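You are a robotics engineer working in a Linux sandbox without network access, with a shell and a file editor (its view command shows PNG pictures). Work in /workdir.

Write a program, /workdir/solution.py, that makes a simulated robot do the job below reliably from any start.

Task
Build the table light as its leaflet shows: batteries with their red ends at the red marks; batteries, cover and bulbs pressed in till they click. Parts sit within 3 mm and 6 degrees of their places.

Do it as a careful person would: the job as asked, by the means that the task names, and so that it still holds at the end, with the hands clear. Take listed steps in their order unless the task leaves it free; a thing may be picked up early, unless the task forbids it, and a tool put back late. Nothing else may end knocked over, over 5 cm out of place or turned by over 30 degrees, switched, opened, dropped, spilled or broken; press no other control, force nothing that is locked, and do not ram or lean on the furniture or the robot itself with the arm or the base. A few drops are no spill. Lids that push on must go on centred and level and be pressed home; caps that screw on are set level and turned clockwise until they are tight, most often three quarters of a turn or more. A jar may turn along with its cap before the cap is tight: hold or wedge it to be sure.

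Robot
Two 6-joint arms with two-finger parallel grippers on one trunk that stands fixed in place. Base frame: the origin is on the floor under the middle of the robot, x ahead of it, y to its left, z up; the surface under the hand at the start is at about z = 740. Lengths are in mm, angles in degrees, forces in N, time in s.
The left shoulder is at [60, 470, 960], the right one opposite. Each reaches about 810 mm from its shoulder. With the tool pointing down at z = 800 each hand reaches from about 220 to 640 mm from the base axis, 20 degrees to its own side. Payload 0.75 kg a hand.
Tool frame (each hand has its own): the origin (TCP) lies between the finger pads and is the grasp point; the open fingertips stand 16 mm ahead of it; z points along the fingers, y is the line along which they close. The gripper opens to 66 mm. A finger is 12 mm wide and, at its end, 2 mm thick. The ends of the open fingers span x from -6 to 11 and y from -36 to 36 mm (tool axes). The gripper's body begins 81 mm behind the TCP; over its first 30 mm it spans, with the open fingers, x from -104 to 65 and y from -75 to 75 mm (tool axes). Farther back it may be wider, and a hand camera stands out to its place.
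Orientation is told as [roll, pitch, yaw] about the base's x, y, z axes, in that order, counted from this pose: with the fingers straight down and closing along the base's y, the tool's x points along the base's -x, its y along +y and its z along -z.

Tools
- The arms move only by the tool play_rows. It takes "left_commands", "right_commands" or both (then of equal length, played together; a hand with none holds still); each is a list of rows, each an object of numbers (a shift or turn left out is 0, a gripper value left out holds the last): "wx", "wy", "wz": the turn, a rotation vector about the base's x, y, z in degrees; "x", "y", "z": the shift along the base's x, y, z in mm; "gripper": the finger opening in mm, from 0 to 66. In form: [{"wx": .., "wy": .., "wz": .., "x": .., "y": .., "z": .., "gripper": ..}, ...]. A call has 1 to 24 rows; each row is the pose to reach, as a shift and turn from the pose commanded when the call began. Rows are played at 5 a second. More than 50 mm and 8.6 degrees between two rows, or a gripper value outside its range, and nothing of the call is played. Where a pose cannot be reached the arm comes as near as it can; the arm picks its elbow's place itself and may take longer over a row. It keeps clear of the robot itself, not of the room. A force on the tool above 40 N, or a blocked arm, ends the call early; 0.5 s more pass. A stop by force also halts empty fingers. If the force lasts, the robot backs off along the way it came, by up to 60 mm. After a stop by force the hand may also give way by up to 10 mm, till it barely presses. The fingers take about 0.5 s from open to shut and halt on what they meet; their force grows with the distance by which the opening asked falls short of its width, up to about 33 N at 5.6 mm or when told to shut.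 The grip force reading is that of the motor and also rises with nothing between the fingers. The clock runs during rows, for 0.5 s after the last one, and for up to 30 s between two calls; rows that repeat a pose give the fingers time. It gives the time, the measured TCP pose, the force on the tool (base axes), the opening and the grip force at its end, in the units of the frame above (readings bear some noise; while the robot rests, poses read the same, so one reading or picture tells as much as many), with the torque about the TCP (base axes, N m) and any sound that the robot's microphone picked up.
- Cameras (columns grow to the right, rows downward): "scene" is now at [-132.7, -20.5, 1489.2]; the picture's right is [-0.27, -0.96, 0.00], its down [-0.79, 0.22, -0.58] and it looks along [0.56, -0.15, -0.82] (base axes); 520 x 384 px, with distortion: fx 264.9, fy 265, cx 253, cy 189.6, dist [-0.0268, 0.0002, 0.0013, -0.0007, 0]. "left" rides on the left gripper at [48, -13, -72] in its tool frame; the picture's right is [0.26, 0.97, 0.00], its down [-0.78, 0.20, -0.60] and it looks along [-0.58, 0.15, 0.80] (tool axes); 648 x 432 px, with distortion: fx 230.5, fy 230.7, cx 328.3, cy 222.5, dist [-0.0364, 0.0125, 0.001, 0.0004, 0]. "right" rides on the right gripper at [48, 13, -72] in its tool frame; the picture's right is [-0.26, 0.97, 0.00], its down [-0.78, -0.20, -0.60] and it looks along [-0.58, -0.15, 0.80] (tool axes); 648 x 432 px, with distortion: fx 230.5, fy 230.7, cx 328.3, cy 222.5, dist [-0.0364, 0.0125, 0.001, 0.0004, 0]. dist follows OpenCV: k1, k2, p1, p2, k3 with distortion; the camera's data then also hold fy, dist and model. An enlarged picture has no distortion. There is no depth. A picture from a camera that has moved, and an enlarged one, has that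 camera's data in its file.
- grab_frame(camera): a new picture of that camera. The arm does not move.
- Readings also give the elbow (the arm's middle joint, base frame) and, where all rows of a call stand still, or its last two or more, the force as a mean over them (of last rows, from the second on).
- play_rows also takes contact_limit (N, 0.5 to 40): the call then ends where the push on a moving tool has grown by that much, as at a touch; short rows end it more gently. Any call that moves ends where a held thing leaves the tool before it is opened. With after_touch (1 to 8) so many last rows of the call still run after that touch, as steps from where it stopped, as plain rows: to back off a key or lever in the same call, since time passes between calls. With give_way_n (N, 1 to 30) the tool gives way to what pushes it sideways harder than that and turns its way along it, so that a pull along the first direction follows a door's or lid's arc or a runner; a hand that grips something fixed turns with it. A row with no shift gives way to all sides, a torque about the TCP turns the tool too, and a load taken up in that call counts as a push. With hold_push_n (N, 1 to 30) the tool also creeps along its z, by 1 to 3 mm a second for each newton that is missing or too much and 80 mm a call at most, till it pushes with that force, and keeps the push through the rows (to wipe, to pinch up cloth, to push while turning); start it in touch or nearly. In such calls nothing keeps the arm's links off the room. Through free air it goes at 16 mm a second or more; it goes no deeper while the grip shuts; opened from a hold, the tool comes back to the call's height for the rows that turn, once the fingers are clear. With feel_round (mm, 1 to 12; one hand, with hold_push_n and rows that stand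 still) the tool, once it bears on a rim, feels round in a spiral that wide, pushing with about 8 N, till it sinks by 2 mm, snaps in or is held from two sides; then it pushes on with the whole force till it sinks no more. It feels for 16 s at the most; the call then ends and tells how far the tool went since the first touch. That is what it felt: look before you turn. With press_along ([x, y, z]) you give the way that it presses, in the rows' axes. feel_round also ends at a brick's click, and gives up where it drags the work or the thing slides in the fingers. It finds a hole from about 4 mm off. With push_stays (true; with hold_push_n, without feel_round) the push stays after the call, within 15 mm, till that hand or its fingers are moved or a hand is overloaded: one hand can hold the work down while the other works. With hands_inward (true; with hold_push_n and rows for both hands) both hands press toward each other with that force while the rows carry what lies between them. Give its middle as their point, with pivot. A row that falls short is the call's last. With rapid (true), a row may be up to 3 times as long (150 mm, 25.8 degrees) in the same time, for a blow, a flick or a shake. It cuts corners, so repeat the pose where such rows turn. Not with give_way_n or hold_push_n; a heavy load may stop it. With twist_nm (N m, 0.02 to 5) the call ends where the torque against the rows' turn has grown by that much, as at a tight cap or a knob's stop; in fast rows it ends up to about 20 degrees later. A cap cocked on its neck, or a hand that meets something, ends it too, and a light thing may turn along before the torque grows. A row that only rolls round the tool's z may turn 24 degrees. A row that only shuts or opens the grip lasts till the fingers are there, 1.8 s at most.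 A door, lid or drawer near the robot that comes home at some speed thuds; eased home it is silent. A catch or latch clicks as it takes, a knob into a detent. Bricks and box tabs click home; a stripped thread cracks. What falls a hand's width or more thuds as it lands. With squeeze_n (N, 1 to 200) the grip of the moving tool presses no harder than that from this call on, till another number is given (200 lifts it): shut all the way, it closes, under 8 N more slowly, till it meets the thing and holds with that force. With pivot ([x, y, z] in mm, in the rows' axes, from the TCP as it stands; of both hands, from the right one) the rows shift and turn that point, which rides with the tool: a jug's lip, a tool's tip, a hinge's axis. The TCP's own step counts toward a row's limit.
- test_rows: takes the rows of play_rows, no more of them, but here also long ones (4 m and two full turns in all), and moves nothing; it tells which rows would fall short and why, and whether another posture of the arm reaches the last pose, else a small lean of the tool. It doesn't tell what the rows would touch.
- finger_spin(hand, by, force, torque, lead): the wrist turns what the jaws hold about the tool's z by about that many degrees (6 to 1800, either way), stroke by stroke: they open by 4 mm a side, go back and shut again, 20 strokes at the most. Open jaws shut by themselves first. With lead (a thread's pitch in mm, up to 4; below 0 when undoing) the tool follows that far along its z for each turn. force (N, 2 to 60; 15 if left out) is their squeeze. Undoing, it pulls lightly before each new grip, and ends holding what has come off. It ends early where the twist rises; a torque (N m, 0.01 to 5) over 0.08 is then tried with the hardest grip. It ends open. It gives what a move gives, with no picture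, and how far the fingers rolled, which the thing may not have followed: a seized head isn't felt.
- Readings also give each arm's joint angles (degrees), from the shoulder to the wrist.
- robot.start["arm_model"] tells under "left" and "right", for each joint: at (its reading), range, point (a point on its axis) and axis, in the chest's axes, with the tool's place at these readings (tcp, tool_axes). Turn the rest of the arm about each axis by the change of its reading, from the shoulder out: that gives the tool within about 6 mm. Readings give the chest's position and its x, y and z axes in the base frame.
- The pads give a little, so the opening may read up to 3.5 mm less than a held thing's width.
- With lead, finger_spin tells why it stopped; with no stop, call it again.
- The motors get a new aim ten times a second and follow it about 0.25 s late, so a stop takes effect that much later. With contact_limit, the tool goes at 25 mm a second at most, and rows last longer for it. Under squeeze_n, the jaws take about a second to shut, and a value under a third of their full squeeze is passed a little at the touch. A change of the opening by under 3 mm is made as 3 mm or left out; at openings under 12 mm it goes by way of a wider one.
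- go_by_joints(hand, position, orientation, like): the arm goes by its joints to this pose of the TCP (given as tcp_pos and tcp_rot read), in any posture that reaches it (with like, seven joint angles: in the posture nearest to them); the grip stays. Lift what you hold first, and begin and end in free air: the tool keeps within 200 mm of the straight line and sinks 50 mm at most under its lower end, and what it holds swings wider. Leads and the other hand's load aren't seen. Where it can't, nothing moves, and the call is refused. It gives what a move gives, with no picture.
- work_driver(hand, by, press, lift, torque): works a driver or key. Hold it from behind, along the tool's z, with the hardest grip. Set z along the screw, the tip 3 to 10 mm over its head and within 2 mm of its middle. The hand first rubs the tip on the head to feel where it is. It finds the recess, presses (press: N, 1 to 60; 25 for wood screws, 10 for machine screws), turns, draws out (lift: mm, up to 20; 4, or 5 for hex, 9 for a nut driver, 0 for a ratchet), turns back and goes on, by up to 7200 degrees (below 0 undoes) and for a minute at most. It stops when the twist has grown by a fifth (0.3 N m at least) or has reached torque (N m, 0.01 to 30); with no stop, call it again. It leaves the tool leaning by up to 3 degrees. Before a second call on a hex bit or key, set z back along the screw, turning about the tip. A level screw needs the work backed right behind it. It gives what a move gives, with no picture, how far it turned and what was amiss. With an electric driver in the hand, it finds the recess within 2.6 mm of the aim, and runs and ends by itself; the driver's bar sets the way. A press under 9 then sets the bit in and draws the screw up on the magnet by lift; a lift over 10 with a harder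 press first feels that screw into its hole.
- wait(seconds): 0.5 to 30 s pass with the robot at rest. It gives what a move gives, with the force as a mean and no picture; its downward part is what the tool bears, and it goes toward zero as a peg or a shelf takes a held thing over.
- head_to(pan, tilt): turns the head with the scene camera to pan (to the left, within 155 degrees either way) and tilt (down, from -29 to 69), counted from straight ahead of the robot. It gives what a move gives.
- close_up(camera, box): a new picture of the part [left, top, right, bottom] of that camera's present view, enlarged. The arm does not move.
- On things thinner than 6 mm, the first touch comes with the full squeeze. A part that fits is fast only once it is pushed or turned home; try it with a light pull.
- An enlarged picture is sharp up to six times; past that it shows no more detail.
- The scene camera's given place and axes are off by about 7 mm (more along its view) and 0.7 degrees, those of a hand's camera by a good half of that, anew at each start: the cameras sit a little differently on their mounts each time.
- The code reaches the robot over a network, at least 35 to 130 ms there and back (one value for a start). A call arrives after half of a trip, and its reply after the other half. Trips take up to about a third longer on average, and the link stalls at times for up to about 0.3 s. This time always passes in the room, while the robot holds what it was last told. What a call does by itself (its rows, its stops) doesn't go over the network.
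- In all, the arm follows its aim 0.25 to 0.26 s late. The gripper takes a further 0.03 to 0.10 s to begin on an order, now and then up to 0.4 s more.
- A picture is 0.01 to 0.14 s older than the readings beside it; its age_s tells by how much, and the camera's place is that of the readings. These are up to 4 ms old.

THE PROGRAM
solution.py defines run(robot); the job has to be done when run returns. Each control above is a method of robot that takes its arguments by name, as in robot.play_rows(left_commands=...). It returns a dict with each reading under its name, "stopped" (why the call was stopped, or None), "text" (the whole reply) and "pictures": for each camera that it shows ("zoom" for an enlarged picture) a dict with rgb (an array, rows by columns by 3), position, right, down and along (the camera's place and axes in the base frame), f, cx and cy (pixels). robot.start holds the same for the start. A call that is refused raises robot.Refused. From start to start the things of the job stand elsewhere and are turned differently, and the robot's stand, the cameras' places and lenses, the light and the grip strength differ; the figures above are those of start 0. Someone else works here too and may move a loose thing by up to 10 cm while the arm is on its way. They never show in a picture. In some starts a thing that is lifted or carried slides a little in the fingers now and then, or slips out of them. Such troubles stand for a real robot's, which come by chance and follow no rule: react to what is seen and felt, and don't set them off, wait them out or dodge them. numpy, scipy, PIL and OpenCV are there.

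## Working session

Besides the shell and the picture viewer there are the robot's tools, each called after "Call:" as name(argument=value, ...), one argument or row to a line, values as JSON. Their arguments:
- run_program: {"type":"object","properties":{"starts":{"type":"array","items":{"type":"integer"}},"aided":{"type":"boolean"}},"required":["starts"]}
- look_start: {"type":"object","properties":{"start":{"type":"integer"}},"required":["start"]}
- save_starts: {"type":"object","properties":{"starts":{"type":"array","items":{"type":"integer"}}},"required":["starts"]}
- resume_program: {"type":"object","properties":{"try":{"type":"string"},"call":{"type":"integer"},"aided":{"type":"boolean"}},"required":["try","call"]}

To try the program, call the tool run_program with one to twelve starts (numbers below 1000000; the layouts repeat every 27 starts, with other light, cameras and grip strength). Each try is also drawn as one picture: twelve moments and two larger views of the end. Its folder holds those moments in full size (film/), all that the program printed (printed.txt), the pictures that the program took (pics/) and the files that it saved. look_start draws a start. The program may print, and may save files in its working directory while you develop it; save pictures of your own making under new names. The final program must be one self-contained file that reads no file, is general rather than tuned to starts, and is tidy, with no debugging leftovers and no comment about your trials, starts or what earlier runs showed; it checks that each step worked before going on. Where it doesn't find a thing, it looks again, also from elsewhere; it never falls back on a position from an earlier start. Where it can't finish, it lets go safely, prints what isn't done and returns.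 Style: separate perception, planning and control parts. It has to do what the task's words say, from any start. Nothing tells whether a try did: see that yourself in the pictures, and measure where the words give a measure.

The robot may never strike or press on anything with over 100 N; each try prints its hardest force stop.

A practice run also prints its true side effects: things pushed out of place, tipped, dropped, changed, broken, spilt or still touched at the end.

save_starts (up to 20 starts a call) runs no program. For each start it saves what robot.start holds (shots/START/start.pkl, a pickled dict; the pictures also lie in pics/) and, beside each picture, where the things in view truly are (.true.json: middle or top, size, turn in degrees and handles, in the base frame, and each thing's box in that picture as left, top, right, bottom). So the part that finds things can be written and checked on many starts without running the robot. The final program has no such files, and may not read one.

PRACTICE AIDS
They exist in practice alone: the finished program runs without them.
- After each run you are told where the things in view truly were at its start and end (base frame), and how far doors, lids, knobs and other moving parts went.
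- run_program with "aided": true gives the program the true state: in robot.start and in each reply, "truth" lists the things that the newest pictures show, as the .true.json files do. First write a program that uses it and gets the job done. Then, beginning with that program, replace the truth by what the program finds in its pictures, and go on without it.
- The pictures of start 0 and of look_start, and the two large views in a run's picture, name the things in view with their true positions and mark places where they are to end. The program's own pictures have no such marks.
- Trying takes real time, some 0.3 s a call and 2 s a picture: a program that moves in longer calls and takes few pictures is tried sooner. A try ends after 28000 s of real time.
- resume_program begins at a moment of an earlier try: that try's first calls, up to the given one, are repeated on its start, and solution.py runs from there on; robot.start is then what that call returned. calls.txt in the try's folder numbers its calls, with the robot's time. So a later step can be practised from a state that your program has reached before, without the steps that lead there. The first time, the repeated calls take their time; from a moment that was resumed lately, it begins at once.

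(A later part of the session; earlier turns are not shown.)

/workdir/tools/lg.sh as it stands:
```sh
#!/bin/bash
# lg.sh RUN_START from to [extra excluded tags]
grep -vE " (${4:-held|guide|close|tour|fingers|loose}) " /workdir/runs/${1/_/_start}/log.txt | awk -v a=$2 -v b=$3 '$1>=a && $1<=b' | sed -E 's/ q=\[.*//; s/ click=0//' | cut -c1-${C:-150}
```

```bash
cd /workdir && cat src/e_track.py src/j_room.py
```

```text
# ======================================================================================
# Perception, part 1: matching the edges of known shapes to pictures
# ======================================================================================

BLACK_LEVEL = 14.0


class View:
    """An undistorted picture, the pose T of its camera, and what is known to block its sight.
    Source tells which camera took it, how its arm stood, and where it was said to be."""

    def __init__(self, rgb, f, centre, T, blinds=(), source=None):
        self.rgb, self.f, self.centre, self.T = rgb, f, np.array(centre, float), T
        self.size = np.array(rgb.shape[1::-1])
        self.blinds, self.source = list(blinds), source
        self._blurred = {}

    def blurred(self, stride=1):
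        if stride not in self._blurred:
            self._blurred[stride] = cv2.GaussianBlur(self.rgb.astype(np.float32), (0, 0), 0.7 * stride)
        return self._blurred[stride]

    @property
    def eye(self):
        return self.T[:3, 3]

    def project(self, points):
        local = (np.asarray(points, float) - self.eye) @ self.T[:3, :3]
        return self.f * local[..., :2] / np.maximum(local[..., 2:], 1.0) + self.centre

    def depth(self, points):
        return (np.asarray(points, float) - self.eye) @ self.T[:3, 2]

    def scale(self, point):
        """Pixels to a mm at that point."""
        return self.f / np.maximum(self.depth(point), 15.0)

    def ray(self, pixels):
        xy = (np.asarray(pixels, float) - self.centre) / self.f
        return np.concatenate([xy, np.ones_like(xy[..., :1])], axis=-1) @ self.T[:3, :3].T

    def at_height(self, pixels, z):
        ray = self.ray(pixels)
        return self.eye + ray * (z - self.eye[2]) / np.minimum(ray[..., 2:], -1e-3)

    def shows(self, points, border=3):
        """Whether each point lies in the picture and behind none of the blinds."""
        points = np.atleast_2d(points)
        pixels = self.project(points)
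        seen = np.all((pixels > border) & (pixels < self.size - 1 - border), axis=1)
        seen &= self.depth(points) > 15
        local = (points - self.eye) @ self.T[:3, :3]
        for solid in self.blinds:
            seen &= ~solid.hides(local, np.zeros(3), 0.0)
        return seen


def hidden(points, eye, things, swell=0.4):
    """Whether any of the things stands between each point and the eye."""
    out = np.zeros(len(points), bool)
    if len(points):
        way = unit(points - eye)
        for thing in things:
            back = inv(thing.T)
            to_it = thing.centre - eye
            near = np.linalg.norm(np.cross(way, to_it), axis=1) < thing.reach + 1
            if near.any():
                local, local_eye = apply(back, points[near]), apply(back, eye)
                for solid in thing.shape.solids:
                    out[near] |= solid.hides(local, local_eye, swell)
    return out


def edges_from(eye, shape, T, others):
    """The edge samples of a shape at pose T that the others do not hide from the eye."""
    rows = shape.edges(apply(inv(T), eye))
    rows[:, :9] = (rows[:, :9].reshape(-1, 3) @ T[:3, :3].T).reshape(-1, 9)
    rows[:, :3] += T[:3, 3]
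    return rows[~hidden(rows[:, :3], eye, others, -0.2)]


def visible_edges(view, shape, T, others=()):
    rows = edges_from(view.eye, shape, T, others)
    return rows[view.shows(rows[:, :3])] if len(rows) else rows


class Joined:
    """The shape of things that move as one, in the frame of the first."""

    def __init__(self, things):
        self.things = [Thing(thing.name, thing.shape, inv(things[0].T) @ thing.T) for thing in things]
        self.solids = things[0].shape.solids

    def edges(self, eye):
        return np.vstack([edges_from(eye, thing.shape, thing.T, [other for other in self.things if other is not thing])
                          [::1 if thing is self.things[0] else 3] for thing in self.things])


def edge_pixels(view, rows):
    """Each sample's pixel, and its normal in the picture, pointing into the thing."""
    pixels = view.project(rows[:, :3])
    along = unit(view.project(rows[:, :3] + 0.1 * rows[:, 3:6]) - pixels)
    normal = np.c_[-along[:, 1], along[:, 0]]
    out = view.project(rows[:, :3] + 0.1 * rows[:, 6:9]) - pixels
    return pixels, normal * np.where((normal * out).sum(axis=1, keepdims=True) > 0, -1, 1)


def edge_strength(change, tints):
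    """How well changes of log colour (samples x places x 3) agree with the samples' tints."""
    grey = change.mean(axis=-1, keepdims=True)
    size = np.sqrt(0.5 * grey[..., 0] ** 2 + 2.0 * ((change - grey) ** 2).sum(axis=-1))
    signed = np.einsum("nkc,nc->nk", change, tints.astype(np.float32))
    return np.where(tints.any(axis=1)[:, None], signed, size)


def sample(image, pixels):
    pixels = pixels.astype(np.float32)
    return cv2.remap(image, pixels[..., 0], pixels[..., 1], cv2.INTER_LINEAR,
                     borderMode=cv2.BORDER_REPLICATE)


def find_edges(view, rows, span):
    """Seeks each sample's edge within span pixels along its normal.
    Gives the pixels, the normals, the offsets found and their weights (0 for none)."""
    stride = 1 if span <= 7 else 2 if span <= 16 else 4
    span /= stride
    pixels, normal = edge_pixels(view, rows)
    steps = np.arange(-int(span) - 3, int(span) + 4, dtype=np.float32)
    line = pixels[:, None] + stride * steps[None, :, None] * normal[:, None]
    aside = 1.2 * stride * np.c_[-normal[:, 1], normal[:, 0]][:, None]
    colour = sum(sample(view.blurred(stride), line + k * aside) for k in (-1, 0, 1)) / 3
    change = colour[:, 2:] - colour[:, :-2]
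    level = cv2.blur(colour, (5, 1), borderType=cv2.BORDER_REPLICATE)[:, 1:-1] + BLACK_LEVEL
    strength = np.maximum(edge_strength(change / level, rows[:, 9:]), 0.0)
    here = strength[:, 2:-2]
    peak = (here >= strength[:, 1:-3]) & (here > strength[:, 3:-1]) & (here > 0.04)
    merit = peak * here / (here + 0.15)
    best = (merit * np.exp(-0.5 * (steps[3:-3] / (0.9 * span)) ** 2)).argmax(axis=1)
    each, around = np.arange(len(rows)), np.arange(-2, 3)
    near = change[each[:, None], best[:, None] + 2 + around]
    mass = np.maximum(np.einsum("nkc,nc->nk", near, near[:, 2]), 0.0) ** 3 + 1e-6
    offset = steps[3:-3][best] + mass @ around / mass.sum(axis=1)
    return pixels, normal, stride * offset, merit[each, best]


def edge_terms(view, rows, span, centre):
    """How each sample's offset depends on a twist about centre, the offsets, and their weights.
    The edges are sought within span mm, and offsets are told as shares of that."""
    span = max(2.0, span * view.scale(centre))
    pixels, normal, offset, merit = find_edges(view, rows, span)
    slope = np.c_[normal, -((pixels - view.centre) * normal).sum(axis=1) / view.f]
    slope = slope @ view.T[:3, :3].T * view.scale(rows[:, :3])[:, None] / span
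    return np.c_[slope, np.radians(np.cross(rows[:, :3] - centre, slope))], offset / span, merit


class Fit:
    """The outcome of an alignment: the pose T, the information on its twist about centre,
    and what share of how many edge samples were found where they belong."""

    def __init__(self, T, centre, info, share, count):
        self.T, self.centre, self.info, self.share, self.count = T, centre, info, share, count


def align(thing, views, others, doubt, reach, start=None):
    """Moves a thing's edges onto those in the views, from up to reach mm away.
    Doubt is the covariance of its twist about its centre; start is a better first guess."""
    centre, prior = thing.centre, np.linalg.inv(doubt)
    twist = np.zeros(6) if start is None else twist_between(thing.T, start, centre)
    finest = max(0.6, 2.0 / max(view.scale(centre) for view in views))
    rounds = 1 + int(np.ceil(np.log(max(reach / finest, 1.0)) / 0.5))
    info, share, count = np.zeros((6, 6)), 0.0, 0
    for span in [*np.geomspace(max(reach, finest), finest, rounds), finest]:
        T = twist_pose(twist, centre) @ thing.T
        seen = [(view, visible_edges(view, thing.shape, T, others)) for view in views]
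        terms = [edge_terms(view, rows, span, centre + twist[:3]) for view, rows in seen if len(rows)]
        if not terms:
            return Fit(thing.T, centre, np.zeros((6, 6)), 0.0, 0)
        J, offset, merit = (np.concatenate(part) for part in zip(*terms))
        step = np.zeros(6)
        for width in (1.0, 0.6, 0.4, 0.35):
            weight = 2.5 * merit / (1 + ((offset - J @ step) / width) ** 2) ** 2
            info = J.T @ (weight[:, None] * J)
            step = np.linalg.solve(info + prior, J.T @ (weight * offset) - prior @ twist)
        twist = np.r_[twist[:3] + step[:3], rotvec(rot(step[3:]) @ rot(twist[3:]))]
        count = len(offset)
        share = float(np.mean((merit > 0) & (np.abs(offset - J @ step) < 0.65)))
    return Fit(twist_pose(twist, centre) @ thing.T, centre + twist[:3], info, share, count)


def spread(*sizes):
    """The covariance that goes with these standard deviations."""
    return np.diag(np.array(sizes, float) ** 2)


def slide(view, rows, radius, blur, most=150):
    """Tries the edge samples at all shifts within radius pixels, on the picture blurred by so
    many pixels. Gives the best score (about 0 to 1) and its shift."""
    if len(rows) < 12:
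        return 0.0, np.zeros(2)
    rows = rows[::1 + len(rows) // most]
    pixels, normal = edge_pixels(view, rows)
    lo = np.clip(pixels.min(axis=0) - radius - 4 * blur, 0, view.size - 8).astype(int)
    hi = np.clip(pixels.max(axis=0) + radius + 4 * blur, lo + 8, view.size).astype(int)
    shrink = max(1, int(blur / 1.5))
    part = cv2.resize(view.blurred()[lo[1]:hi[1], lo[0]:hi[0]], None, fx=1 / shrink, fy=1 / shrink,
                      interpolation=cv2.INTER_AREA)
    part = cv2.GaussianBlur(np.log(part + BLACK_LEVEL), (0, 0), 0.85 * blur / shrink)
    k = int(np.ceil(radius / blur))
    shifts = np.mgrid[-k:k + 1, -k:k + 1].reshape(2, -1).T * blur
    shifts = shifts[np.linalg.norm(shifts, axis=1) <= radius + 0.5 * blur]
    places = (pixels[:, None] + shifts - lo + 0.5) / shrink - 0.5
    dx, dy = (sample(cv2.Sobel(part, cv2.CV_32F, *order, scale=0.375 * blur / shrink), places)
              for order in ((1, 0), (0, 1)))
    nx, ny = normal.astype(np.float32).T[:, :, None, None]
    across = edge_strength(dx * nx + dy * ny, rows[:, 9:])
    along = np.abs(edge_strength(dy * nx - dx * ny, rows[:, 9:]))
    strength = np.maximum(across - along, 0.0)
    score = (strength / (strength + 0.12)).mean(axis=0)
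    return float(score.max()), shifts[score.argmax()]


def slide_pose(view, thing, T, others, radius, blur):
    """The score and the pose of a thing that is slid across the line of sight by up to radius mm."""
    centre = apply(T, thing.middle)
    scale = view.scale(centre)
    rows = visible_edges(view, thing.shape, T, others)
    score, shift = slide(view, rows, radius * scale, max(1.0, blur * scale))
    swing = np.cross(unit(centre - view.eye), unit(view.ray(view.project(centre) + shift)))
    return score, twist_pose(np.r_[0, 0, 0, np.degrees(swing)], view.eye) @ T


def track(thing, views, others, doubt):
    """Finds a thing near where it is believed to be; the first view gives the rough place."""
    sight = unit(thing.centre - views[0].eye)
    across = np.eye(3) - np.outer(sight, sight)
    radius = 2.5 * np.sqrt(np.linalg.eigvalsh(across @ doubt[:3, :3] @ across)[-1])
    swing = np.radians(2 * np.sqrt(np.linalg.eigvalsh(doubt[3:, 3:])[-1])) * thing.reach
    blur = max(radius / 12, 0.8)
    start = slide_pose(views[0], thing, thing.T, others, radius, blur)[1] if radius > 3 else None
    return align(thing, views, others, doubt, max(3.0, 2 * blur, min(swing / 2, 9.0)), start)


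# ======================================================================================
# Planning, part 1: the room, and ways through it
# ======================================================================================

FAR = 40.0
HAND_PAD = 6.0
WRIST_RADIUS = 36.0
TRANSIT_ROOM = 18.0


def block(name, xs, ys, zs, T=np.eye(4), berth=0.0, care=1.0):
    return Thing(name, Blocks([], plain=[(xs, ys, zs)]), T, berth, care)


TABLE = block("table", (-200, 1200), (-1200, 1200), (TABLE_Z - 100, TABLE_Z), berth=-1.5, care=0.3)
ARM_MOUNTS = [((0, front), (y - half, y + half), (858, top))
              for y in (-470, 470) for front, half, top in ((142, 72, 925), (110, 55, 990))]
TRUNK = Thing("trunk", Blocks([], plain=[((-300, 181), (-620, 620), (700, 858)), *ARM_MOUNTS]), np.eye(4), 1.0, 0.3)


def arm_points(arm, postures, opening, load=None):
    """Points over the hand, its wrist and a load (given in the tool frame) for each posture,
    and how far each point is to stay from things."""
    elbow, wrist, _, T = links(arm.hand, postures + arm.offsets)
    skin = gripper_skin(opening)
    pads = np.r_[np.zeros(2 * len(FINGER_SKIN)), np.full(len(HAND_SKIN), HAND_PAD)]
    if load is not None:
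        skin, pads = np.vstack([skin, load]), np.r_[pads, np.zeros(len(load))]
    forearm = wrist[:, None] + np.linspace(0, 0.6, 6)[:, None] * (elbow - wrist)[:, None]
    return np.concatenate([apply(T, skin), forearm], axis=1), np.r_[pads, np.full(6, WRIST_RADIUS)]


def gaps(points, pads, things):
    """For each set of points and each thing, the room between them beyond the thing's berth."""
    room = np.full((len(points), len(things)), FAR)
    lo, hi = points.min(axis=1) - WRIST_RADIUS, points.max(axis=1) + WRIST_RADIUS
    for k, thing in enumerate(things):
        corners = apply(thing.T, thing.corners)
        near_lo, near_hi = corners.min(axis=0) - FAR - thing.berth, corners.max(axis=0) + FAR + thing.berth
        sets = np.flatnonzero(np.all((hi > near_lo) & (lo < near_hi), axis=1))
        if len(sets):
            part = points[sets]
            i, j = np.nonzero(np.all((part > near_lo) & (part < near_hi), axis=2))
            np.minimum.at(room[:, k], sets[i], thing.distance(part[i, j]) - pads[j] - thing.berth)
    return room


def arm_gaps(arm, postures, opening, things, load=None):
    """The gaps of the hand in each posture. The robot keeps clear of its trunk by its own
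    readings, so that gap is also taken as the robot reckons it."""
    room = gaps(*arm_points(arm, postures, opening, load), things)
    if TRUNK in things:
        said = apply(forward(arm.hand, postures), gripper_skin(opening)[..., 2 * len(FINGER_SKIN) - 40:, :])
        k = things.index(TRUNK)
        room[:, k] = np.minimum(room[:, k], gaps(said, np.full(said.shape[1], 3.0), [TRUNK])[:, 0])
    return room


def crowding(room, things):
    """What it costs to come so near to the things; without bound where one would be touched."""
    care = np.array([thing.care for thing in things])
    cost = (care * np.exp(-np.maximum(room, 0) / 5.0)).sum(axis=1)
    return np.where(room.min(axis=1) < 0, np.inf, cost)


def in_steps(hand, postures, mm, degrees):
    """The path through the postures, straight in the joints, cut into steps no longer than given."""
    path = [np.asarray(postures[0], float)]
    for a, b in zip(postures, postures[1:]):
        fine = np.linspace(a, b, 41)
        T = forward(hand, fine)
        shift = np.linalg.norm(np.diff(T[:, :3, 3], axis=0), axis=1) / mm
        trace = np.einsum("nij,nij->n", T[1:, :3, :3], T[:-1, :3, :3])
        turn = np.degrees(np.arccos(np.clip((trace - 1) / 2, -1, 1))) / degrees
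        swing = np.abs(b - a).max() / 40 / (1.5 * degrees)
        done = np.r_[0, np.cumsum(np.maximum(np.maximum(shift, turn), swing) + 1e-9)]
        marks = np.linspace(0, done[-1], int(np.ceil(done[-1])) + 1)[1:]
        path += [a + (b - a) * share for share in np.interp(marks, done, np.linspace(0, 1, 41))]


def raised(arm, q, height):
    """The posture with the tool so much higher, drawn in if the arm is too short for that."""
    T = arm.tool_at(q)
    inward = unit((SHOULDER[arm.hand] - T[:3, 3]) * [1, 1, 0])
    for share in (0.0, 0.25, 0.5, -0.3):
        higher = arm.posture_for(shifted(T, height * (UP + share * inward)))
        if joint_room(higher) > -3 and np.abs(higher - q).max() < 20 + 0.25 * height:
            return higher
    return q - [0, height / 9, 0, 0, 0, 0]


def route(arm, goal, things, opening, load=None):
    """Postures that lead from the arm's to the goal, and the least room along them."""
    def room_along(postures):
        path = in_steps(arm.hand, postures, 12, 4)
        return arm_gaps(arm, path, opening, things, load).min(axis=1), path

    start, best = arm.q, (-np.inf, None)
    ends = arm_gaps(arm, np.array([start, goal]), opening, things, load).min(axis=1)
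    lifts = [(0, 0), (0, 50), (50, 0), (50, 50), (50, 110), (110, 50), (110, 110), (180, 180)]
    ways = [[start, raised(arm, start, a), raised(arm, goal, b), goal] for a, b in lifts]
    ways.append([start, raised(arm, start, 130), READY, raised(arm, goal, 130), goal])
    for way in ways:
        way = [q for i, q in enumerate(way) if i == 0 or np.abs(q - way[i - 1]).max() > 0.05]
        if len(way) < 2:
            return [goal], ends.min()
        room, path = room_along(way)
        gone = np.r_[0, np.cumsum(np.linalg.norm(np.diff(forward(arm.hand, path)[:, :3, 3], axis=0), axis=1))]
        wanted = np.minimum(ends[0] + 0.12 * gone, ends[1] + 0.12 * (gone[-1] - gone)) - 2
        spare = (room - np.minimum(wanted, TRANSIT_ROOM)).min()
        if spare > best[0]:
            best = (spare, way[1:], room.min())
        if spare >= 0:
            break
    return best[1:]


def viewpoints(arm, target, distance, lean):
    """Postures from which the hand's camera sees the target from above, leaning by up to so much."""
    sight = unit([-0.2, -0.05 * SIDE[arm.hand], 1.0])
    R = np.array([rot(tilt * about(2, around)[0]) @ about(2, roll) @ TOOL_DOWN
                  for tilt in np.linspace(0, lean, 3) for around in range(0, 360, 45 if tilt else 360)
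                  for roll in range(0, 360, 24)])
    q = arm.posture_for(pose(R, target - R @ (arm.mount[:3, 3] + distance * sight)))
    return q[joint_room(q) > 6]


def in_sight(arm, postures, points, opening):
    """For each posture, which of the points the hand's camera sees past its fingers."""
    local = apply(inv(arm.tool_at(postures) @ arm.mount), points)
    slopes = local[..., :2] / np.maximum(local[..., 2:], 1.0)
    seen = (np.abs(slopes[..., 0]) < 0.95) & (slopes[..., 1] > -0.93) & (slopes[..., 1] < 0.4)
    for blind in finger_blinds(arm.mount, opening):
        seen[seen] = ~blind.hides(local[seen], np.zeros(3), 0.0)
    return seen
```

```bash
cd /workdir; cat tools/bulbs.py; python3 tools/bulbs.py 030 bulb | cut -c1-190
```

```text
import re,glob,sys
for d in sorted(glob.glob(f'/workdir/runs/{sys.argv[1]}_start*')):
    o=[];cur=None
    for l in open(d+'/log.txt'):
        t=(l.split()+4*[""])[3]
        if t=='MOVE': cur=l.split('part=')[1].split()[0]; o.append('\n  ') if cur==sys.argv[2] else None
        if cur!=sys.argv[2]: continue
        g=lambda k:[float(x) for x in re.search(k+r'=\[(.*?)\]',l).group(1).split()]
        if t=='grip': o.append(f"g{float(l.split('ff=')[1]):.0f}")
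        if t=='lined': f0=g(' f')[2]; o.append('L'+(f"!{g('miss')[2]:.0f}" if g('miss')[2]>14 else ''))
        if t=='press': o.append(f"{g('miss')[2]:.1f}/{g(' f')[2]:.0f}")
        if t=='top': o.append(f"T{g('off')[2]:.0f}/{g(' f')[2]:.0f}"+('w0' if float(l.split('w=')[1])<5 else ''))
        if t=='seated': o.append(f"S{g('off')[2]:.1f}")
        if t=='heard': o.append('*'+l.split('=')[1].strip()[:1])
        if t=='TROUBLE': o.append('MIS|' if 'no click' in l else '['+l.split('why=')[1].strip()[:18]+']')
    print(d.split('_')[-1],re.sub(r'(\n  \s*)+','\n  ',' '.join(o)))
start22 
start23 
  g33 L 0.9/8 0.9/17 0.8/25 S0.7 MIS| L 0.5/8 0.4/18 0.1/23 S0.5 MIS| L 1.6/8 1.3/18 *s 0.3/24 
  g33 L 0.9/8 0.6/18 0.5/24 S0.6 MIS| L 2.5/3 1.6/12 1.3/20 S2.1 T-7/1w0 g33 MIS| L!22 1.0/14 0.5/23 -2.1/28 S0.7 T-12/2w0 g26 [the grip missed] 
  g0 [the fingers met so] 
  g0 [the fingers met so] 
  g2 [the fingers met so] 
  g0 [the fingers met so] 
  g9 [the grip missed] 
  [bulb: not found wh] 
  g0 [the fingers met so] 
  g33 L S10.9 L S14.1 L S10.4 L 2.8/12 2.6/19 2.4/26 S2.2 T-0/10 T-1/22 T-1/31 g33 L S10.6 L S10.4 [bulb: it does not ] 
  g33 L 0.9/8 0.6/17 0.5/24 S0.9 T-4/2w0 T-30/5w0 g32 MIS| L 2.5/5 2.0/14 *s 1.1/21 
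  g0
start24 
  g32 L 0.6/8 0.7/16 0.7/24 S0.6 MIS| L 0.6/7 0.4/17 0.4/23 S0.7 MIS| L 2.2/9 2.0/17 *s 1.0/25 
  g32 L 0.4/8 0.2/16 0.1/23 S0.5 MIS| L 0.7/6 0.4/16 0.3/22 S0.5 MIS| L 2.0/9 1.7/18 *s 1.0/23 
  g32 L 4.3/4 3.1/13 *s 2.2/18 
  g9 
  g33 L 2.1/10 1.8/18 *s 1.1/26 
  g0 [the fingers met so] 
  g10 
  g32 L 2.3/4 1.5/14 *s 0.5/20
start26 
  g31 L 2.1/9 1.7/17 *s -0.9/23 
  g31 L 2.2/10 *s 1.1/19 
  g31 L 0.5/9 0.5/18 -1.5/24 S0.3 MIS| L 1.5/11 1.1/17 *s -0.1/21 
  g31 L 1.8/9 1.3/17 *s 0.2/21 
  g11 
  g31 L S8.5 L 2.3/10 2.0/18 *s 1.2/23
start27 
  g33 L 0.7/9 0.5/19 -0.4/25 S0.7 MIS| L 1.4/3 1.0/9 0.3/18 S1.5 T5/5w0 T5/15w0 T4/26w0 g33 MIS| L S9.1 [the left arm stopp] L 0.9/8 S0.9 
  g33 L 3.3/10 *s 1.7/18 
  g0 [the fingers met so] 
  g33 
  g33 L 0.9/8 0.6/17 0.4/25 S0.6 MIS| L 2.3/12 *s 1.3/20 
  g0 [the fingers met so] 
  g10 
  g34 L 1.3/8 *s 0.3/20 
  g10 
  g33 L 2.0/9 1.8/18 *s 0.7/23 
  g33 L 2.6/10 *s 1.2/20
start29 
  g30 L S8.3 L S8.2 L 0.7/8 0.7/17 -0.6/21 S0.5 MIS| L 0.7/8 0.2/17 0.1/21 S0.5 MIS| L 1.7/8 1.5/16 *s 0.6/21 
  g30 L 2.0/9 1.8/18 *s -0.4/22 
  g30 [stem: not found wh] L 4.1/13 4.0/20 *s -1.0/22 
  g30 L 2.2/8 *s 1.0/16 
  g0 [the fingers met so] 
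  g30 L 4.6/9 4.4/17 *s 2.9/21
start31 
  g26 L 0.9/5 0.5/12 -0.2/18 S1.0 T-13/1w0 g26 MIS| L!14 2.7/6 2.3/14 *s 1.3/19 
  g0 [the fingers met so] 
  g26 L 3.0/11 3.0/19 0.9/22 S2.1 T0/10 T0/23 T0/32 g26 L 2.4/10 2.0/16 0.9/22 S1.6 T-13/2w0 g25 MIS| L 2.3/9 2.2/17 1.7/20 S2.2 T0/12 T0/24 T0/33 g26 L 2.5/9 2.5/16 1.4/20 S1.8 T0/13 T0/24 
  g26 L 3.6/10 3.4/18 3.1/21 S3.2 T-1/11 T-1/25 T-1/34 *t g20 [the grip missed] 
  [bulb: not found wh] 
  g10 
  g26 L 1.1/4 0.8/10 0.2/16 S0.7 MIS| L 1.0/7 0.9/13 0.8/18 S1.1 T1/11 T1/25 T1/33 g26 MIS| L 0.9/7 S0.8 
  g26 
  g26 L 1.8/8 1.2/15 *s 0.0/21 
  g26 L 2.8/8 *s 1.5/14 [UPSET no way is fo] [UPSET no way is fo] [UPSET no way is fo] [UPSET no way is fo]
start40 
start41 
  g33 L 2.2/8 1.9/18 *s 0.3/24 
  g33 L 0.5/11 0.2/18 -2.3/25 S0.6 T-0/11 T-0/26 T-0/34 g33 MIS| L S9.7 L 2.4/11 1.9/19 *s 0.0/24 
  g33 L 2.2/8 *s 0.9/16 
  g33 L 1.4/10 *s 0.4/18 
  g9 
  g33 L 2.1/10 2.1/17 *s 0.7/23
start43 
  g33 L S8.8 L 1.9/9 1.5/18 *s 0.4/26 
  g33 L 1.0/7 0.6/16 0.5/24 S0.6 MIS| L 1.8/11 1.3/17 *s 0.2/25 
  g33 L 2.2/9 1.4/17 *s 0.4/24 
  g33 L S8.7 L 2.0/10 *s 0.7/19 
  g10 
  g34 L 1.8/11 *s 0.7/16
start44 
  g27 L 1.3/7 1.0/14 0.4/20 S0.7 MIS| L 2.0/10 2.0/17 *s -0.5/22 
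  g27 L 1.0/6 0.8/14 0.7/21 S0.5 MIS| L 0.8/8 0.7/14 0.5/21 S0.4 MIS| L 2.1/5 1.7/12 *s 0.3/17 
  g27 L 1.8/9 1.5/16 *s -0.6/20 
  g10 
  g27 L 2.1/7 1.9/16 1.6/21 S0.1 MIS| L S9.4 L!22 2.4/14 -0.2/18 -3.8/24 S0.6 T6/6w0 T6/17w0 T6/25w0 g27 *s MIS| [stem: not found wh] *p *t L [bulb: it slipped o] *t [UPSET no way is fo] [UP
start45 
  g33 L 1.9/10 1.6/20 *s 0.7/25 
  g33 L 1.0/10 0.9/17 0.8/25 S0.5 MIS| L!15 2.2/7 *s 1.0/15 
  g33 L 2.7/10 *s 1.6/18 
  g33 L 1.9/10 *s 0.7/19 
  g33 L 2.1/10 1.8/20 *s 0.7/25
```

```bash
cd /workdir && grep -n "MOVE part=bulb" runs/030_start31/log.txt | cut -c1-120; tools/lg.sh 030_31 480 665 | grep -v "enter\|travel" | cut -c1-140
```

```text
200:420 c378 512s MOVE part=bulb at=[492 249 756] arm=left cost=1.23 to=[322 -28 844] seat=True
239:492 c440 601s MOVE part=bulb at=[431 338 756] arm=left cost=1.67 to=[322 -28 844] seat=True
245:504 c449 619s MOVE part=bulb at=[526 149 755] arm=left cost=1.75 to=[322 -28 844] seat=True
421:818 c713 928s MOVE part=bulb at=[431 338 755] arm=left cost=3.21 to=[321 -29 844] seat=True
450:870 c757 988s MOVE part=bulb at=[321 -29 865] arm=right cost=0.44 to=[321 -30 844] seat=True
478:934 c818 1066s MOVE part=bulb at=[407 215 755] arm=left cost=7.87 to=[435 442 746] seat=False
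486:953 c837 1100s MOVE part=bulb at=[436 423 747] arm=left cost=2.02 to=[321 -28 844] seat=True
544:1061 c921 1203s MOVE part=bulb at=[568 157 755] arm=left cost=6.13 to=[435 442 746] seat=False
552:1082 c942 1238s MOVE part=bulb at=[433 423 747] arm=left cost=2.04 to=[320 -30 844] seat=True
569:1116 c971 1280s MOVE part=bulb at=[449 162 769] arm=left cost=1.19 to=[311 -129 804] seat=True
485 c432 590s lined miss=[-0.4 0.6 14.2 0.4 0.4 0.2] f=[-0.5 3.9 -1.3]
488 c435 594s press N=5.18 miss=[-0.2 -2.8 2.7 0.0 0.3 0.4] f=[-2.0 8.2 6.5] w=13.80
489 c436 595s press N=11.65 miss=[0.5 -3.9 2.3 -0.1 0.2 0.2] f=[-0.3 -0.4 14.4] w=13.80
490 c437 597s heard what=snap
491 c437 597s press N=17.09 miss=[0.5 -2.4 1.3 0.2 0.2 0.5] f=[-0.9 2.2 18.9] click=1 w=13.80
492 c440 601s MOVE part=bulb at=[431 338 756] arm=left cost=1.67 to=[322 -28 844] seat=True
496 c442 609s inspect d=[0.3 0.0 -0.2 0.9 -0.6 0.5] over=0.54 grip=[0.0 -62 0.0] w=15.00 open=27.00 cost=1.74
502 c447 616s grip miss=[0.8 1.4 6.0 -0.1 0.2 -0.2] width=26.80 f=[-1.6 1.2 7.0] ff=0.10
504 c449 619s MOVE part=bulb at=[526 149 755] arm=left cost=1.75 to=[322 -28 844] seat=True
508 c451 626s inspect d=[-0.5 0.2 -0.1 -0.6 -0.9 -0.5] over=0.42 grip=[0.0 60 0.0] w=15.00 open=27.00 cost=1.83
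514 c457 634s grip miss=[0.8 1.7 1.2 0.3 -0.1 0.2] width=13.80 f=[-1.8 1.0 3.7] ff=25.80
533 c471 651s lined miss=[-0.6 0.3 8.8 -0.0 0.1 0.0] f=[-0.6 0.3 1.3]
536 c474 654s press N=5.18 miss=[-1.0 -0.1 3.0 -0.2 0.4 0.3] f=[-1.9 2.5 10.7] w=13.80
537 c475 656s press N=11.65 miss=[-0.9 -0.7 3.0 -0.4 0.4 0.2] f=[-3.0 1.5 18.8] w=13.80
538 c476 657s press N=17.09 miss=[-0.5 -0.5 0.9 -0.3 0.2 0.2] f=[3.2 -1.2 21.6] w=13.80
542 c478 658s seated off=[0.7 0.8 2.1 3.0 -3.5 0.1] home=False f=[-0.5 1.2 0.0] slid=0.00
545 c481 662s topfrom d=[1.1 0.2 0.5]
550 c486 668s top N=8.00 off=[-0.4 -0.9 0.1 -0.7 -0.4 -0.2] f=[-2.1 2.8 10.3] w=12.50
551 c487 670s top N=20.00 off=[-0.3 -1.2 0.1 -0.8 -0.4 -0.5] f=[-1.3 2.9 23.3] w=12.50
552 c488 671s top N=29.00 off=[-0.2 -1.1 0.1 -0.8 -0.4 -0.5] f=[-3.2 3.6 32.1] w=12.20
557 c495 680s grip miss=[-0.3 1.1 -0.4 -0.7 -1.3 0.0] width=13.80 f=[-0.2 1.7 2.1] ff=25.90
571 c503 687s lined miss=[-0.1 0.5 9.8 -1.1 -0.3 0.1] f=[-1.5 1.2 1.4]
574 c506 691s press N=5.16 miss=[0.2 0.6 2.4 -1.8 -0.1 0.2] f=[-3.0 3.3 9.7] w=13.80
575 c507 692s press N=11.61 miss=[0.0 0.4 2.0 -1.9 -0.0 0.0] f=[-2.5 1.1 16.2] w=13.80
576 c508 694s press N=17.03 miss=[0.7 0.3 0.9 -1.9 -0.0 0.0] f=[-3.3 2.5 21.6] w=13.80
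580 c510 695s seated off=[1.5 1.1 1.6 0.5 -1.9 0.0] home=True f=[-1.2 0.4 -1.2] slid=0.00
583 c513 698s topfrom d=[-0.3 -0.2 0.3]
588 c518 704s top N=8.00 off=[0.5 2.4 -13.0 1.1 -0.1 -0.8] f=[-1.1 0.7 2.3] w=0.00
593 c525 713s grip miss=[-0.1 -0.4 1.1 -0.8 -0.7 -0.2] width=13.80 f=[-5.0 4.9 1.5] ff=25.40
597 c527 715s TROUBLE why=bulb: no click here, so it is tried elsewhere
610 c535 724s lined miss=[-0.3 0.3 8.6 -0.1 0.3 0.2] f=[1.2 -0.1 1.0]
613 c538 727s press N=5.12 miss=[-1.9 0.3 2.3 -0.4 0.7 0.2] f=[-1.8 2.6 9.3] w=13.80
614 c539 729s press N=11.52 miss=[-1.9 0.1 2.2 -0.6 0.7 0.2] f=[-0.6 1.9 16.8] w=13.80
615 c540 730s press N=16.90 miss=[-1.6 -0.4 1.7 -0.6 0.7 0.4] f=[2.6 -0.3 19.9] w=13.80
619 c542 731s seated off=[-0.6 -0.1 2.2 0.9 -1.7 0.0] home=False f=[2.0 -0.9 -0.9] slid=0.00
622 c545 735s topfrom d=[2.4 0.8 0.2]
627 c550 741s top N=8.00 off=[-0.2 -0.8 0.4 -0.9 -0.2 -0.4] f=[2.5 -1.8 11.5] w=11.70
628 c551 743s top N=20.00 off=[-0.2 -0.7 0.4 -1.0 -0.2 -0.4] f=[-2.3 1.7 24.5] w=11.70
629 c552 744s top N=29.00 off=[-0.3 -0.5 0.4 -1.0 -0.1 -0.5] f=[-1.6 0.1 33.2] w=11.40
635 c560 754s grip miss=[-0.7 -1.3 0.2 -0.1 -0.8 -0.0] width=13.80 f=[-0.2 0.1 2.5] ff=26.10
651 c570 763s lined miss=[-0.3 0.4 9.0 0.6 0.3 0.3] f=[1.1 -0.6 1.9]
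654 c573 766s press N=5.16 miss=[-0.5 0.2 2.5 0.2 0.3 0.6] f=[-0.3 1.3 8.9] w=13.80
655 c574 768s press N=11.61 miss=[-0.6 0.1 2.5 0.1 0.5 0.3] f=[-2.6 2.1 16.4] w=13.80
656 c575 769s press N=17.03 miss=[-0.3 0.3 1.4 0.2 0.5 0.5] f=[0.7 0.3 20.1] w=13.80
660 c577 770s seated off=[0.1 0.4 1.8 1.2 -1.2 0.0] home=True f=[-1.1 1.3 0.5] slid=0.00
663 c580 774s topfrom d=[0.8 0.0 0.7]
```

```bash
cd /workdir && tools/lg.sh 030_31 516 720 'xx' | grep -E "held|guide|loose|TROUBLE|heard|top " | cut -c1-140; W=480 RAW=1 python3 tools/show.py 030_31 516 522 540 544 578 582 617 621 662
```

```text
516 c459 635s held share=1.00 n=65 d=[-0.1 -0.0 0.4 0.2 -0.4 0.2] w=13.80
519 c461 641s held share=0.97 n=67 d=[0.0 -0.0 0.0 -0.2 -0.3 -0.2] w=13.80
520 c461 641s guide share=0.87 n=61 d=[-1.8 -0.1 -1.7 -1.4 -0.3 -0.0]
522 c463 642s held share=0.94 n=67 d=[0.0 -0.0 -0.1 -0.0 -0.0 -0.0] w=13.80
523 c463 642s guide share=0.93 n=46 d=[-0.2 0.9 -1.4 -1.6 -0.3 -0.0]
540 c478 658s held share=0.98 n=63 d=[1.6 -0.0 -0.4 0.8 -5.0 0.7] w=13.80
541 c478 658s guide share=0.71 n=41 d=[-0.6 1.1 0.1 1.1 -0.3 0.0]
544 c481 662s loose share=0.92 n=106 like=0.35
550 c486 668s top N=8.00 off=[-0.4 -0.9 0.1 -0.7 -0.4 -0.2] f=[-2.1 2.8 10.3] w=12.50
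551 c487 670s top N=20.00 off=[-0.3 -1.2 0.1 -0.8 -0.4 -0.5] f=[-1.3 2.9 23.3] w=12.50
552 c488 671s top N=29.00 off=[-0.2 -1.1 0.1 -0.8 -0.4 -0.5] f=[-3.2 3.6 32.1] w=12.20
559 c496 680s held share=0.88 n=65 d=[0.1 -0.0 0.0 0.8 -0.2 0.6] w=13.80
560 c496 680s guide share=0.93 n=28 d=[0.0 1.4 -0.1 -0.5 -0.6 0.0]
562 c498 682s held share=1.00 n=66 d=[0.1 0.0 -0.2 -0.3 0.2 -0.2] w=13.80
563 c498 682s guide share=0.87 n=68 d=[-0.3 1.0 -1.3 -1.4 -0.3 -0.0]
565 c500 683s held share=0.95 n=66 d=[-0.0 0.0 0.1 -0.1 -0.1 -0.0] w=13.80
566 c500 683s guide share=0.79 n=47 d=[-0.1 0.9 -0.6 -0.6 -0.4 -0.0]
578 c510 695s held share=1.00 n=65 d=[0.9 -0.1 -0.3 0.0 -3.1 -0.2] w=13.80
579 c510 695s guide share=0.77 n=31 d=[0.0 0.8 -0.5 -0.6 -0.2 0.0]
582 c513 698s loose share=0.92 n=104 like=0.33
588 c518 704s top N=8.00 off=[0.5 2.4 -13.0 1.1 -0.1 -0.8] f=[-1.1 0.7 2.3] w=0.00
595 c526 713s held share=0.92 n=63 d=[-0.2 -0.0 -0.2 0.1 -0.2 -0.0] w=13.80
596 c526 713s guide share=0.88 n=33 d=[0.3 0.7 -0.0 -0.3 -0.4 0.0]
597 c527 715s TROUBLE why=bulb: no click here, so it is tried elsewhere
600 c529 718s held share=0.95 n=63 d=[0.1 0.0 -0.2 -0.6 0.4 -0.4] w=13.80
601 c529 718s guide share=0.91 n=54 d=[-0.4 1.0 -1.7 -1.3 0.0 -0.0]
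603 c531 719s held share=0.89 n=63 d=[-0.0 -0.0 0.0 -0.0 -0.2 -0.0] w=13.80
604 c531 719s guide share=0.84 n=45 d=[0.2 0.8 -0.8 -1.1 -0.5 -0.0]
617 c542 731s held share=0.91 n=64 d=[0.6 -0.0 -0.1 0.8 -2.7 0.6] w=13.80
618 c542 731s guide share=1.00 n=21 d=[-1.1 0.4 0.5 0.1 -0.1 0.0]
621 c545 735s loose share=0.88 n=106 like=0.43
627 c550 741s top N=8.00 off=[-0.2 -0.8 0.4 -0.9 -0.2 -0.4] f=[2.5 -1.8 11.5] w=11.70
628 c551 743s top N=20.00 off=[-0.2 -0.7 0.4 -1.0 -0.2 -0.4] f=[-2.3 1.7 24.5] w=11.70
629 c552 744s top N=29.00 off=[-0.3 -0.5 0.4 -1.0 -0.1 -0.5] f=[-1.6 0.1 33.2] w=11.40
637 c561 754s held share=0.88 n=64 d=[0.2 -0.0 0.7 0.4 -0.5 0.3] w=13.80
638 c561 754s guide share=0.96 n=23 d=[-0.3 0.2 -0.1 -0.0 0.0 0.0]
640 c563 756s held share=1.00 n=62 d=[0.1 0.0 -0.2 -0.6 0.2 -0.4] w=13.80
641 c563 756s guide share=0.89 n=76 d=[-0.2 0.2 -1.1 -1.1 -0.7 0.0]
643 c565 757s held share=0.90 n=62 d=[-0.0 -0.0 -0.0 0.0 -0.0 0.0] w=13.80
644 c565 757s guide share=0.89 n=47 d=[-0.5 0.8 -0.9 -1.4 -0.6 -0.0]
658 c577 770s held share=0.90 n=58 d=[0.7 0.0 0.1 0.6 -1.9 0.5] w=13.80
659 c577 770s guide share=0.91 n=22 d=[-0.6 0.9 -0.1 -0.1 -0.0 -0.0]
662 c580 774s loose share=0.92 n=106 like=0.30
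668 c585 780s top N=8.00 off=[-0.2 -0.1 0.0 -0.3 -0.2 -0.3] f=[-2.0 1.1 13.2] w=12.20
669 c586 782s top N=20.00 off=[-0.2 0.0 0.0 -0.3 -0.2 -0.3] f=[-4.0 3.3 24.2] w=12.20
670 c587 783s top N=29.00 off=[-0.2 0.1 0.0 -0.3 -0.2 -0.3] f=[-1.5 2.3 34.4] w=12.20
678 c596 793s held share=0.87 n=63 d=[-0.1 0.0 0.4 0.2 -0.4 0.2] w=13.80
679 c596 793s guide share=0.83 n=23 d=[-0.1 0.5 0.0 0.0 0.0 0.0]
681 c598 795s held share=0.97 n=62 d=[0.1 -0.0 -0.3 -0.4 0.5 -0.3] w=13.80
682 c598 795s guide share=0.85 n=62 d=[-0.6 0.4 -1.1 -0.6 -0.7 0.0]
684 c600 797s held share=0.88 n=57 d=[0.1 -0.0 -0.2 0.0 0.6 -0.0] w=13.80
685 c600 797s guide share=0.90 n=42 d=[-0.2 0.4 -0.9 -1.5 -0.5 -0.0]
696 c609 809s held share=0.86 n=56 d=[0.2 -0.1 -0.4 1.1 0.8 0.7] w=13.80
697 c609 809s guide share=0.86 n=36 d=[-0.9 -0.6 1.3 0.4 -0.5 0.0]
700 c611 811s held share=1.00 n=57 d=[-0.0 0.1 0.1 -0.5 -0.8 -0.3] w=13.80
701 c611 811s guide share=0.93 n=76 d=[0.1 0.7 -0.8 -0.3 -0.7 0.0]
703 c613 812s held share=0.93 n=54 d=[-0.0 -0.0 -0.0 0.1 0.4 0.1] w=13.80
704 c613 812s guide share=0.93 n=41 d=[-0.5 0.2 -1.2 -1.6 -0.5 -0.0]
```

View /workdir/v/a.png

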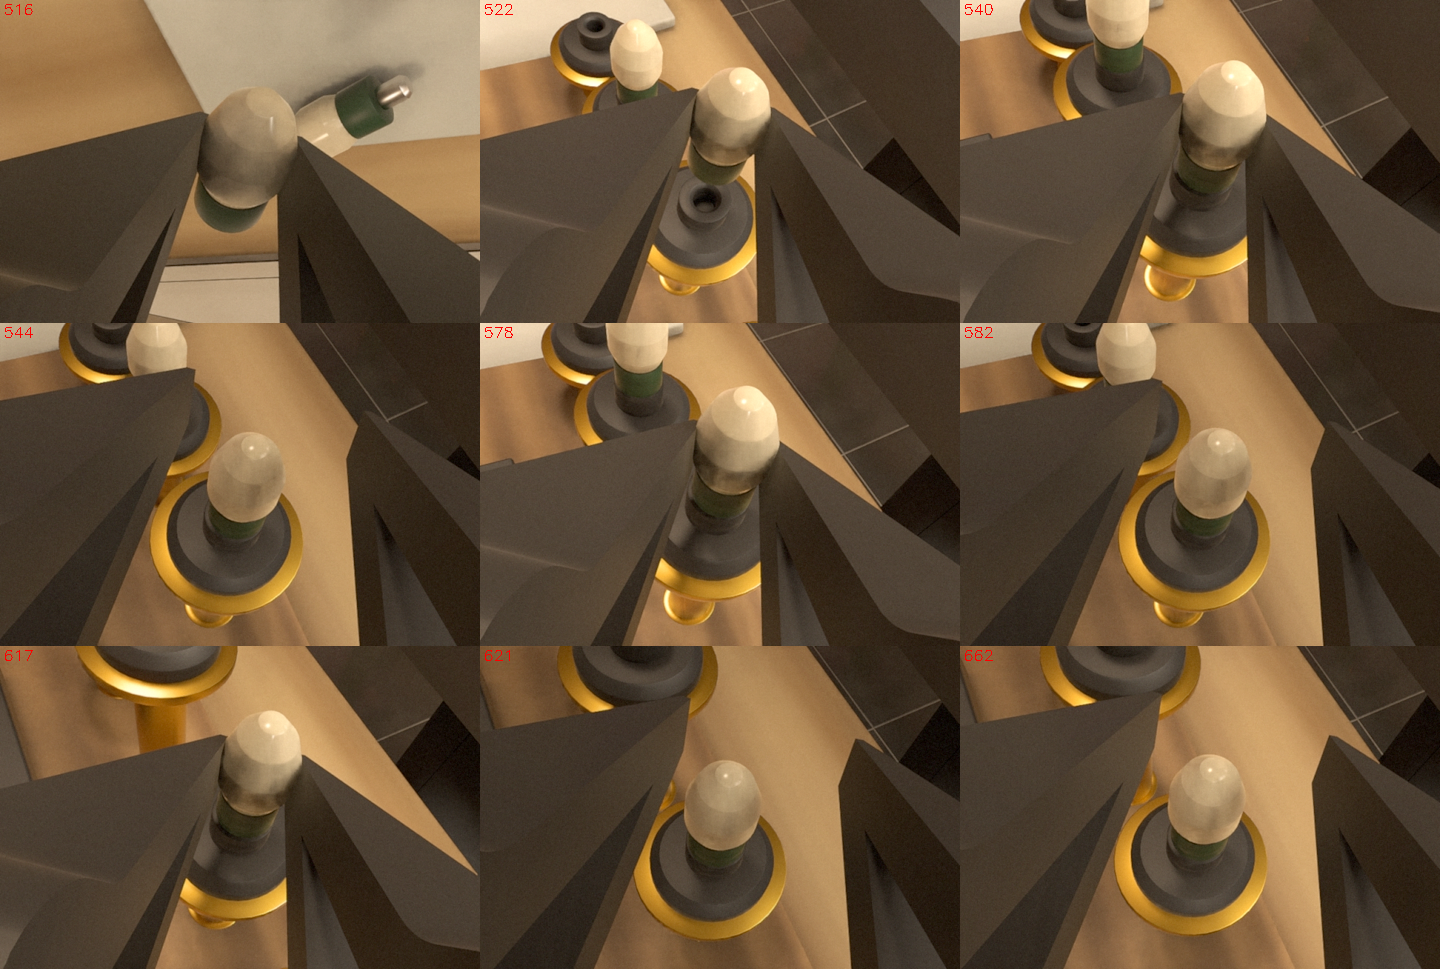

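```bash
cd /workdir && cat src/d_arm.py; sed -n 1,222p src/b_shapes.py | grep -n "class \|def " 
```

```text
# ======================================================================================
# The arms and grippers: geometry (six joint angles q, in degrees)
# ======================================================================================

SIDE = {"left": -1.0, "right": 1.0}
SHOULDER = {hand: np.array([60.0, -470.0 * side, 960.0]) for hand, side in SIDE.items()}
UPPER_ARM = np.array([59.55, 0.0, 300.0])
FOREARM = 300.0
WRIST_TO_TCP = 199.7
TOOL_DOWN = np.diag([-1.0, 1.0, -1.0])
FINGERTIP = 16.0
FULL_OPENING = 66.0

# The wrist is kept bent one way, so that no path crosses its singularity.
JOINT_LOW = np.array([-120.0, -95.0, 22.0, -168.0, 14.0, -168.0])
JOINT_HIGH = np.array([120.0, 70.5, 165.0, 168.0, 120.0, 168.0])
PARKED = np.array([-50.0, -25.0, 110.0, 0.0, 95.0, 0.0])
READY = np.array([20.0, -15.0, 88.0, 0.0, 95.0, 0.0])


def about(axis, angles):
    """Rotation matrices about x, y or z (0, 1, 2) for an array of angles."""
    angles = np.radians(np.asarray(angles, float))
    i, j = (axis + 1) % 3, (axis + 2) % 3
    R = np.zeros(angles.shape + (3, 3))
    R[..., axis, axis] = 1
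    R[..., i, i] = R[..., j, j] = np.cos(angles)
    R[..., j, i] = np.sin(angles)
    R[..., i, j] = -R[..., j, i]
    return R


def links(hand, q):
    """The elbow, the wrist, the six joint axes and the tool's pose."""
    side, q = SIDE[hand], np.moveaxis(np.asarray(q, float), -1, 0)
    waist = about(2, side * q[0])
    elbow = SHOULDER[hand] + waist @ about(1, q[1]) @ UPPER_ARM
    forearm = waist @ about(1, q[1] + q[2]) @ about(2, side * q[3])
    wrist = elbow + FOREARM * forearm[..., 2]
    tool = forearm @ about(1, q[4]) @ about(2, side * q[5])
    axes = [side * waist[..., 2], waist[..., 1], waist[..., 1],
            side * forearm[..., 2], forearm[..., 1], side * tool[..., 2]]
    return elbow, wrist, axes, pose(tool, wrist + WRIST_TO_TCP * tool[..., 2])


def forward(hand, q):
    return links(hand, q)[3]


def jacobian(hand, q, point):
    """The twist (mm, degrees) of a point that rides on the tool, for a degree of each joint."""
    elbow, wrist, axes, _ = links(hand, q)
    pivots = np.array([SHOULDER[hand], SHOULDER[hand], elbow, wrist, wrist, wrist])
    return np.c_[np.radians(np.cross(axes, point - pivots)), axes].T


def inverse(hand, T):
    """The joint angles for tool poses; a pose beyond reach gives a straight elbow."""
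    side, R = SIDE[hand], T[..., :3, :3]
    x, y, z = np.moveaxis(T[..., :3, 3] - WRIST_TO_TCP * R[..., 2] - SHOULDER[hand], -1, 0)
    upper, crank = np.linalg.norm(UPPER_ARM), np.arctan2(UPPER_ARM[0], UPPER_ARM[2])
    span = np.sqrt(x * x + y * y + z * z)
    bend = np.arccos(np.clip((span ** 2 - upper ** 2 - FOREARM ** 2) / (2 * upper * FOREARM), -1, 1))
    lift = np.arctan2(FOREARM * np.sin(bend), upper + FOREARM * np.cos(bend))
    waist, shoulder, elbow = np.degrees(
        [np.arctan2(y, x), np.arctan2(np.hypot(x, y), z) - lift - crank, bend + crank])
    M = np.swapaxes(about(2, waist) @ about(1, shoulder + elbow), -1, -2) @ R
    roll, pitch, spin = np.degrees([np.arctan2(M[..., 1, 2], M[..., 0, 2]),
                                    np.arccos(np.clip(M[..., 2, 2], -1, 1)),
                                    np.arctan2(M[..., 2, 1], -M[..., 2, 0])])
    return np.stack([side * waist, shoulder, elbow, side * roll, pitch, side * spin], axis=-1)


def joint_room(q):
    """How many degrees the posture is from its nearest limit; below 0 it cannot be taken."""
    return np.minimum(q - JOINT_LOW, JOINT_HIGH - q).min(axis=-1)


def sharpened(hand, q, T):
    """The joint angles near q that give the tool pose T, which is read more finely than they."""
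    near = forward(hand, q)
    J = jacobian(hand, q, near[:3, 3])
    return q + np.linalg.solve(J.T @ J + 0.3 * np.eye(6), J.T @ twist_between(near, T))


def read_posture(reply, hand):
    R = Rotation.from_euler("xyz", reply[hand + "_tcp_rot"], degrees=True).as_matrix() @ TOOL_DOWN
    q = np.delete(np.array(reply[hand + "_joint angles"], float), 2)
    return sharpened(hand, q, pose(R, reply[hand + "_tcp_pos"]))


# A finger's cross sections: z, half its width about PAD_X, and its inner and outer face beyond
# the opening.
PAD_X = 3.5
FINGER = [(16, 5.0, 0.0, 2.3), (4, 9.2, 0.0, 7.6), (-30, 21.5, 3.7, 23.5), (-48, 28.5, 5.2, 28.5),
          (-71, 20.5, 7.0, 28.5)]
HAND_BOXES = [((-25, 18), (-76, 76), (-98, -71)), ((-44, 26), (-22, 22), (-215, -97)),
              ((-120, -42), (-24, 24), (-142, -96)), ((15, 64), (-36, 36), (-100, -68))]


def finger_solid(sections, swell=0.0):
    """The finger on the +y side of a shut gripper, between some of its cross sections."""
    return Solid([(PAD_X + x * (half + swell), y, z + swell) for z, half, inner, outer in sections
                  for x in (-1, 1) for y in (inner - swell, outer + swell)])


FINGER_SKIN = np.vstack([finger_solid(FINGER[:2]).skin(3.5), finger_solid(FINGER[1:]).skin(10)])
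HAND_CORNERS = np.vstack([Solid.box(*box).corners for box in HAND_BOXES])
HAND_SKIN = np.vstack([Solid.box(*box).skin(16) for box in HAND_BOXES])


def jaws_shape():
    """The outline of the open fingers' ends, as the hand's camera sees it."""
    outer = [(14.6, 15.15, -14), (10.47, 6.8, 6), (8.41, 2.56, 16)]
    inner = [(8.41, 0, 16), (-1.31, 0, 16), (-4.89, 0.98, 6), (-11.97, 2.94, -14)]
    marks = []
    for side in (-1, 1):
        for line, outward in ((outer, (1, side, 0.3)), (inner, (-0.5, -side, 0.5))):
            line = (np.array(line) + [0, FULL_OPENING / 2, 0]) * [1, side, 1]
            marks += [line_edges(a, b, unit(outward), DARK, 0.8) for a, b in zip(line, line[1:])]
    return Blocks([], marks, [((3, 4), (0, 1), (8, 9))])


JAWS = jaws_shape()


def gripper_skin(opening):
    """Points all over a gripper, in its tool frame, at one opening or at each of many."""
    finger = FINGER_SKIN + np.multiply.outer(opening, [[0, 0.5, 0]])
    hand = np.broadcast_to(HAND_SKIN, np.shape(opening) + HAND_SKIN.shape)
    return np.concatenate([finger, finger * [1, -1, 1], hand], axis=-2)


def finger_blinds(mount, opening):
    """The fingers, a little swollen, as bodies in the frame of the hand's camera."""
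    finger = finger_solid(FINGER, swell=1.2).corners + [0, opening / 2, 0]
    return [Solid(apply(inv(mount), finger * [1, side, 1])) for side in (-1, 1)]
16:class Solid:
19:    def __init__(self, corners):
25:    def box(cls, xs, ys, zs):
29:    def turned(cls, profile):
33:    def skin(self, step):
50:    def met_at(self, points, eye, swell):
60:    def hides(self, points, eye, swell):
64:class Tube(Solid):
67:    def __init__(self, length, radius, bore):
71:    def hides(self, points, eye, swell):
78:def outside_by(excess):
83:def line_edges(a, b, outward, tint, step):
91:def circle_edges(centre, radius, tint, n):
97:def outline_edges(xs, ys, z, tint, step):
104:def box_silhouette(bounds, eye, tint, step, foot=True):
120:def own_edges(rows, eye, solids, tints):
132:class Blocks:
136:    def __init__(self, boxes, marks=(), plain=()):
142:    def distance(self, points):
146:    def edges(self, eye):
152:class Turned:
157:    def __init__(self, pieces, rings=(), step=1.5, solids=None):
164:    def distance(self, points):
170:    def edges(self, eye):
194:    def _ring(self, z, r, tint, way):
203:class Thing:
208:    def __init__(self, name, shape, T, berth=None, care=None):
218:    def centre(self):
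221:    def distance(self, points):
```

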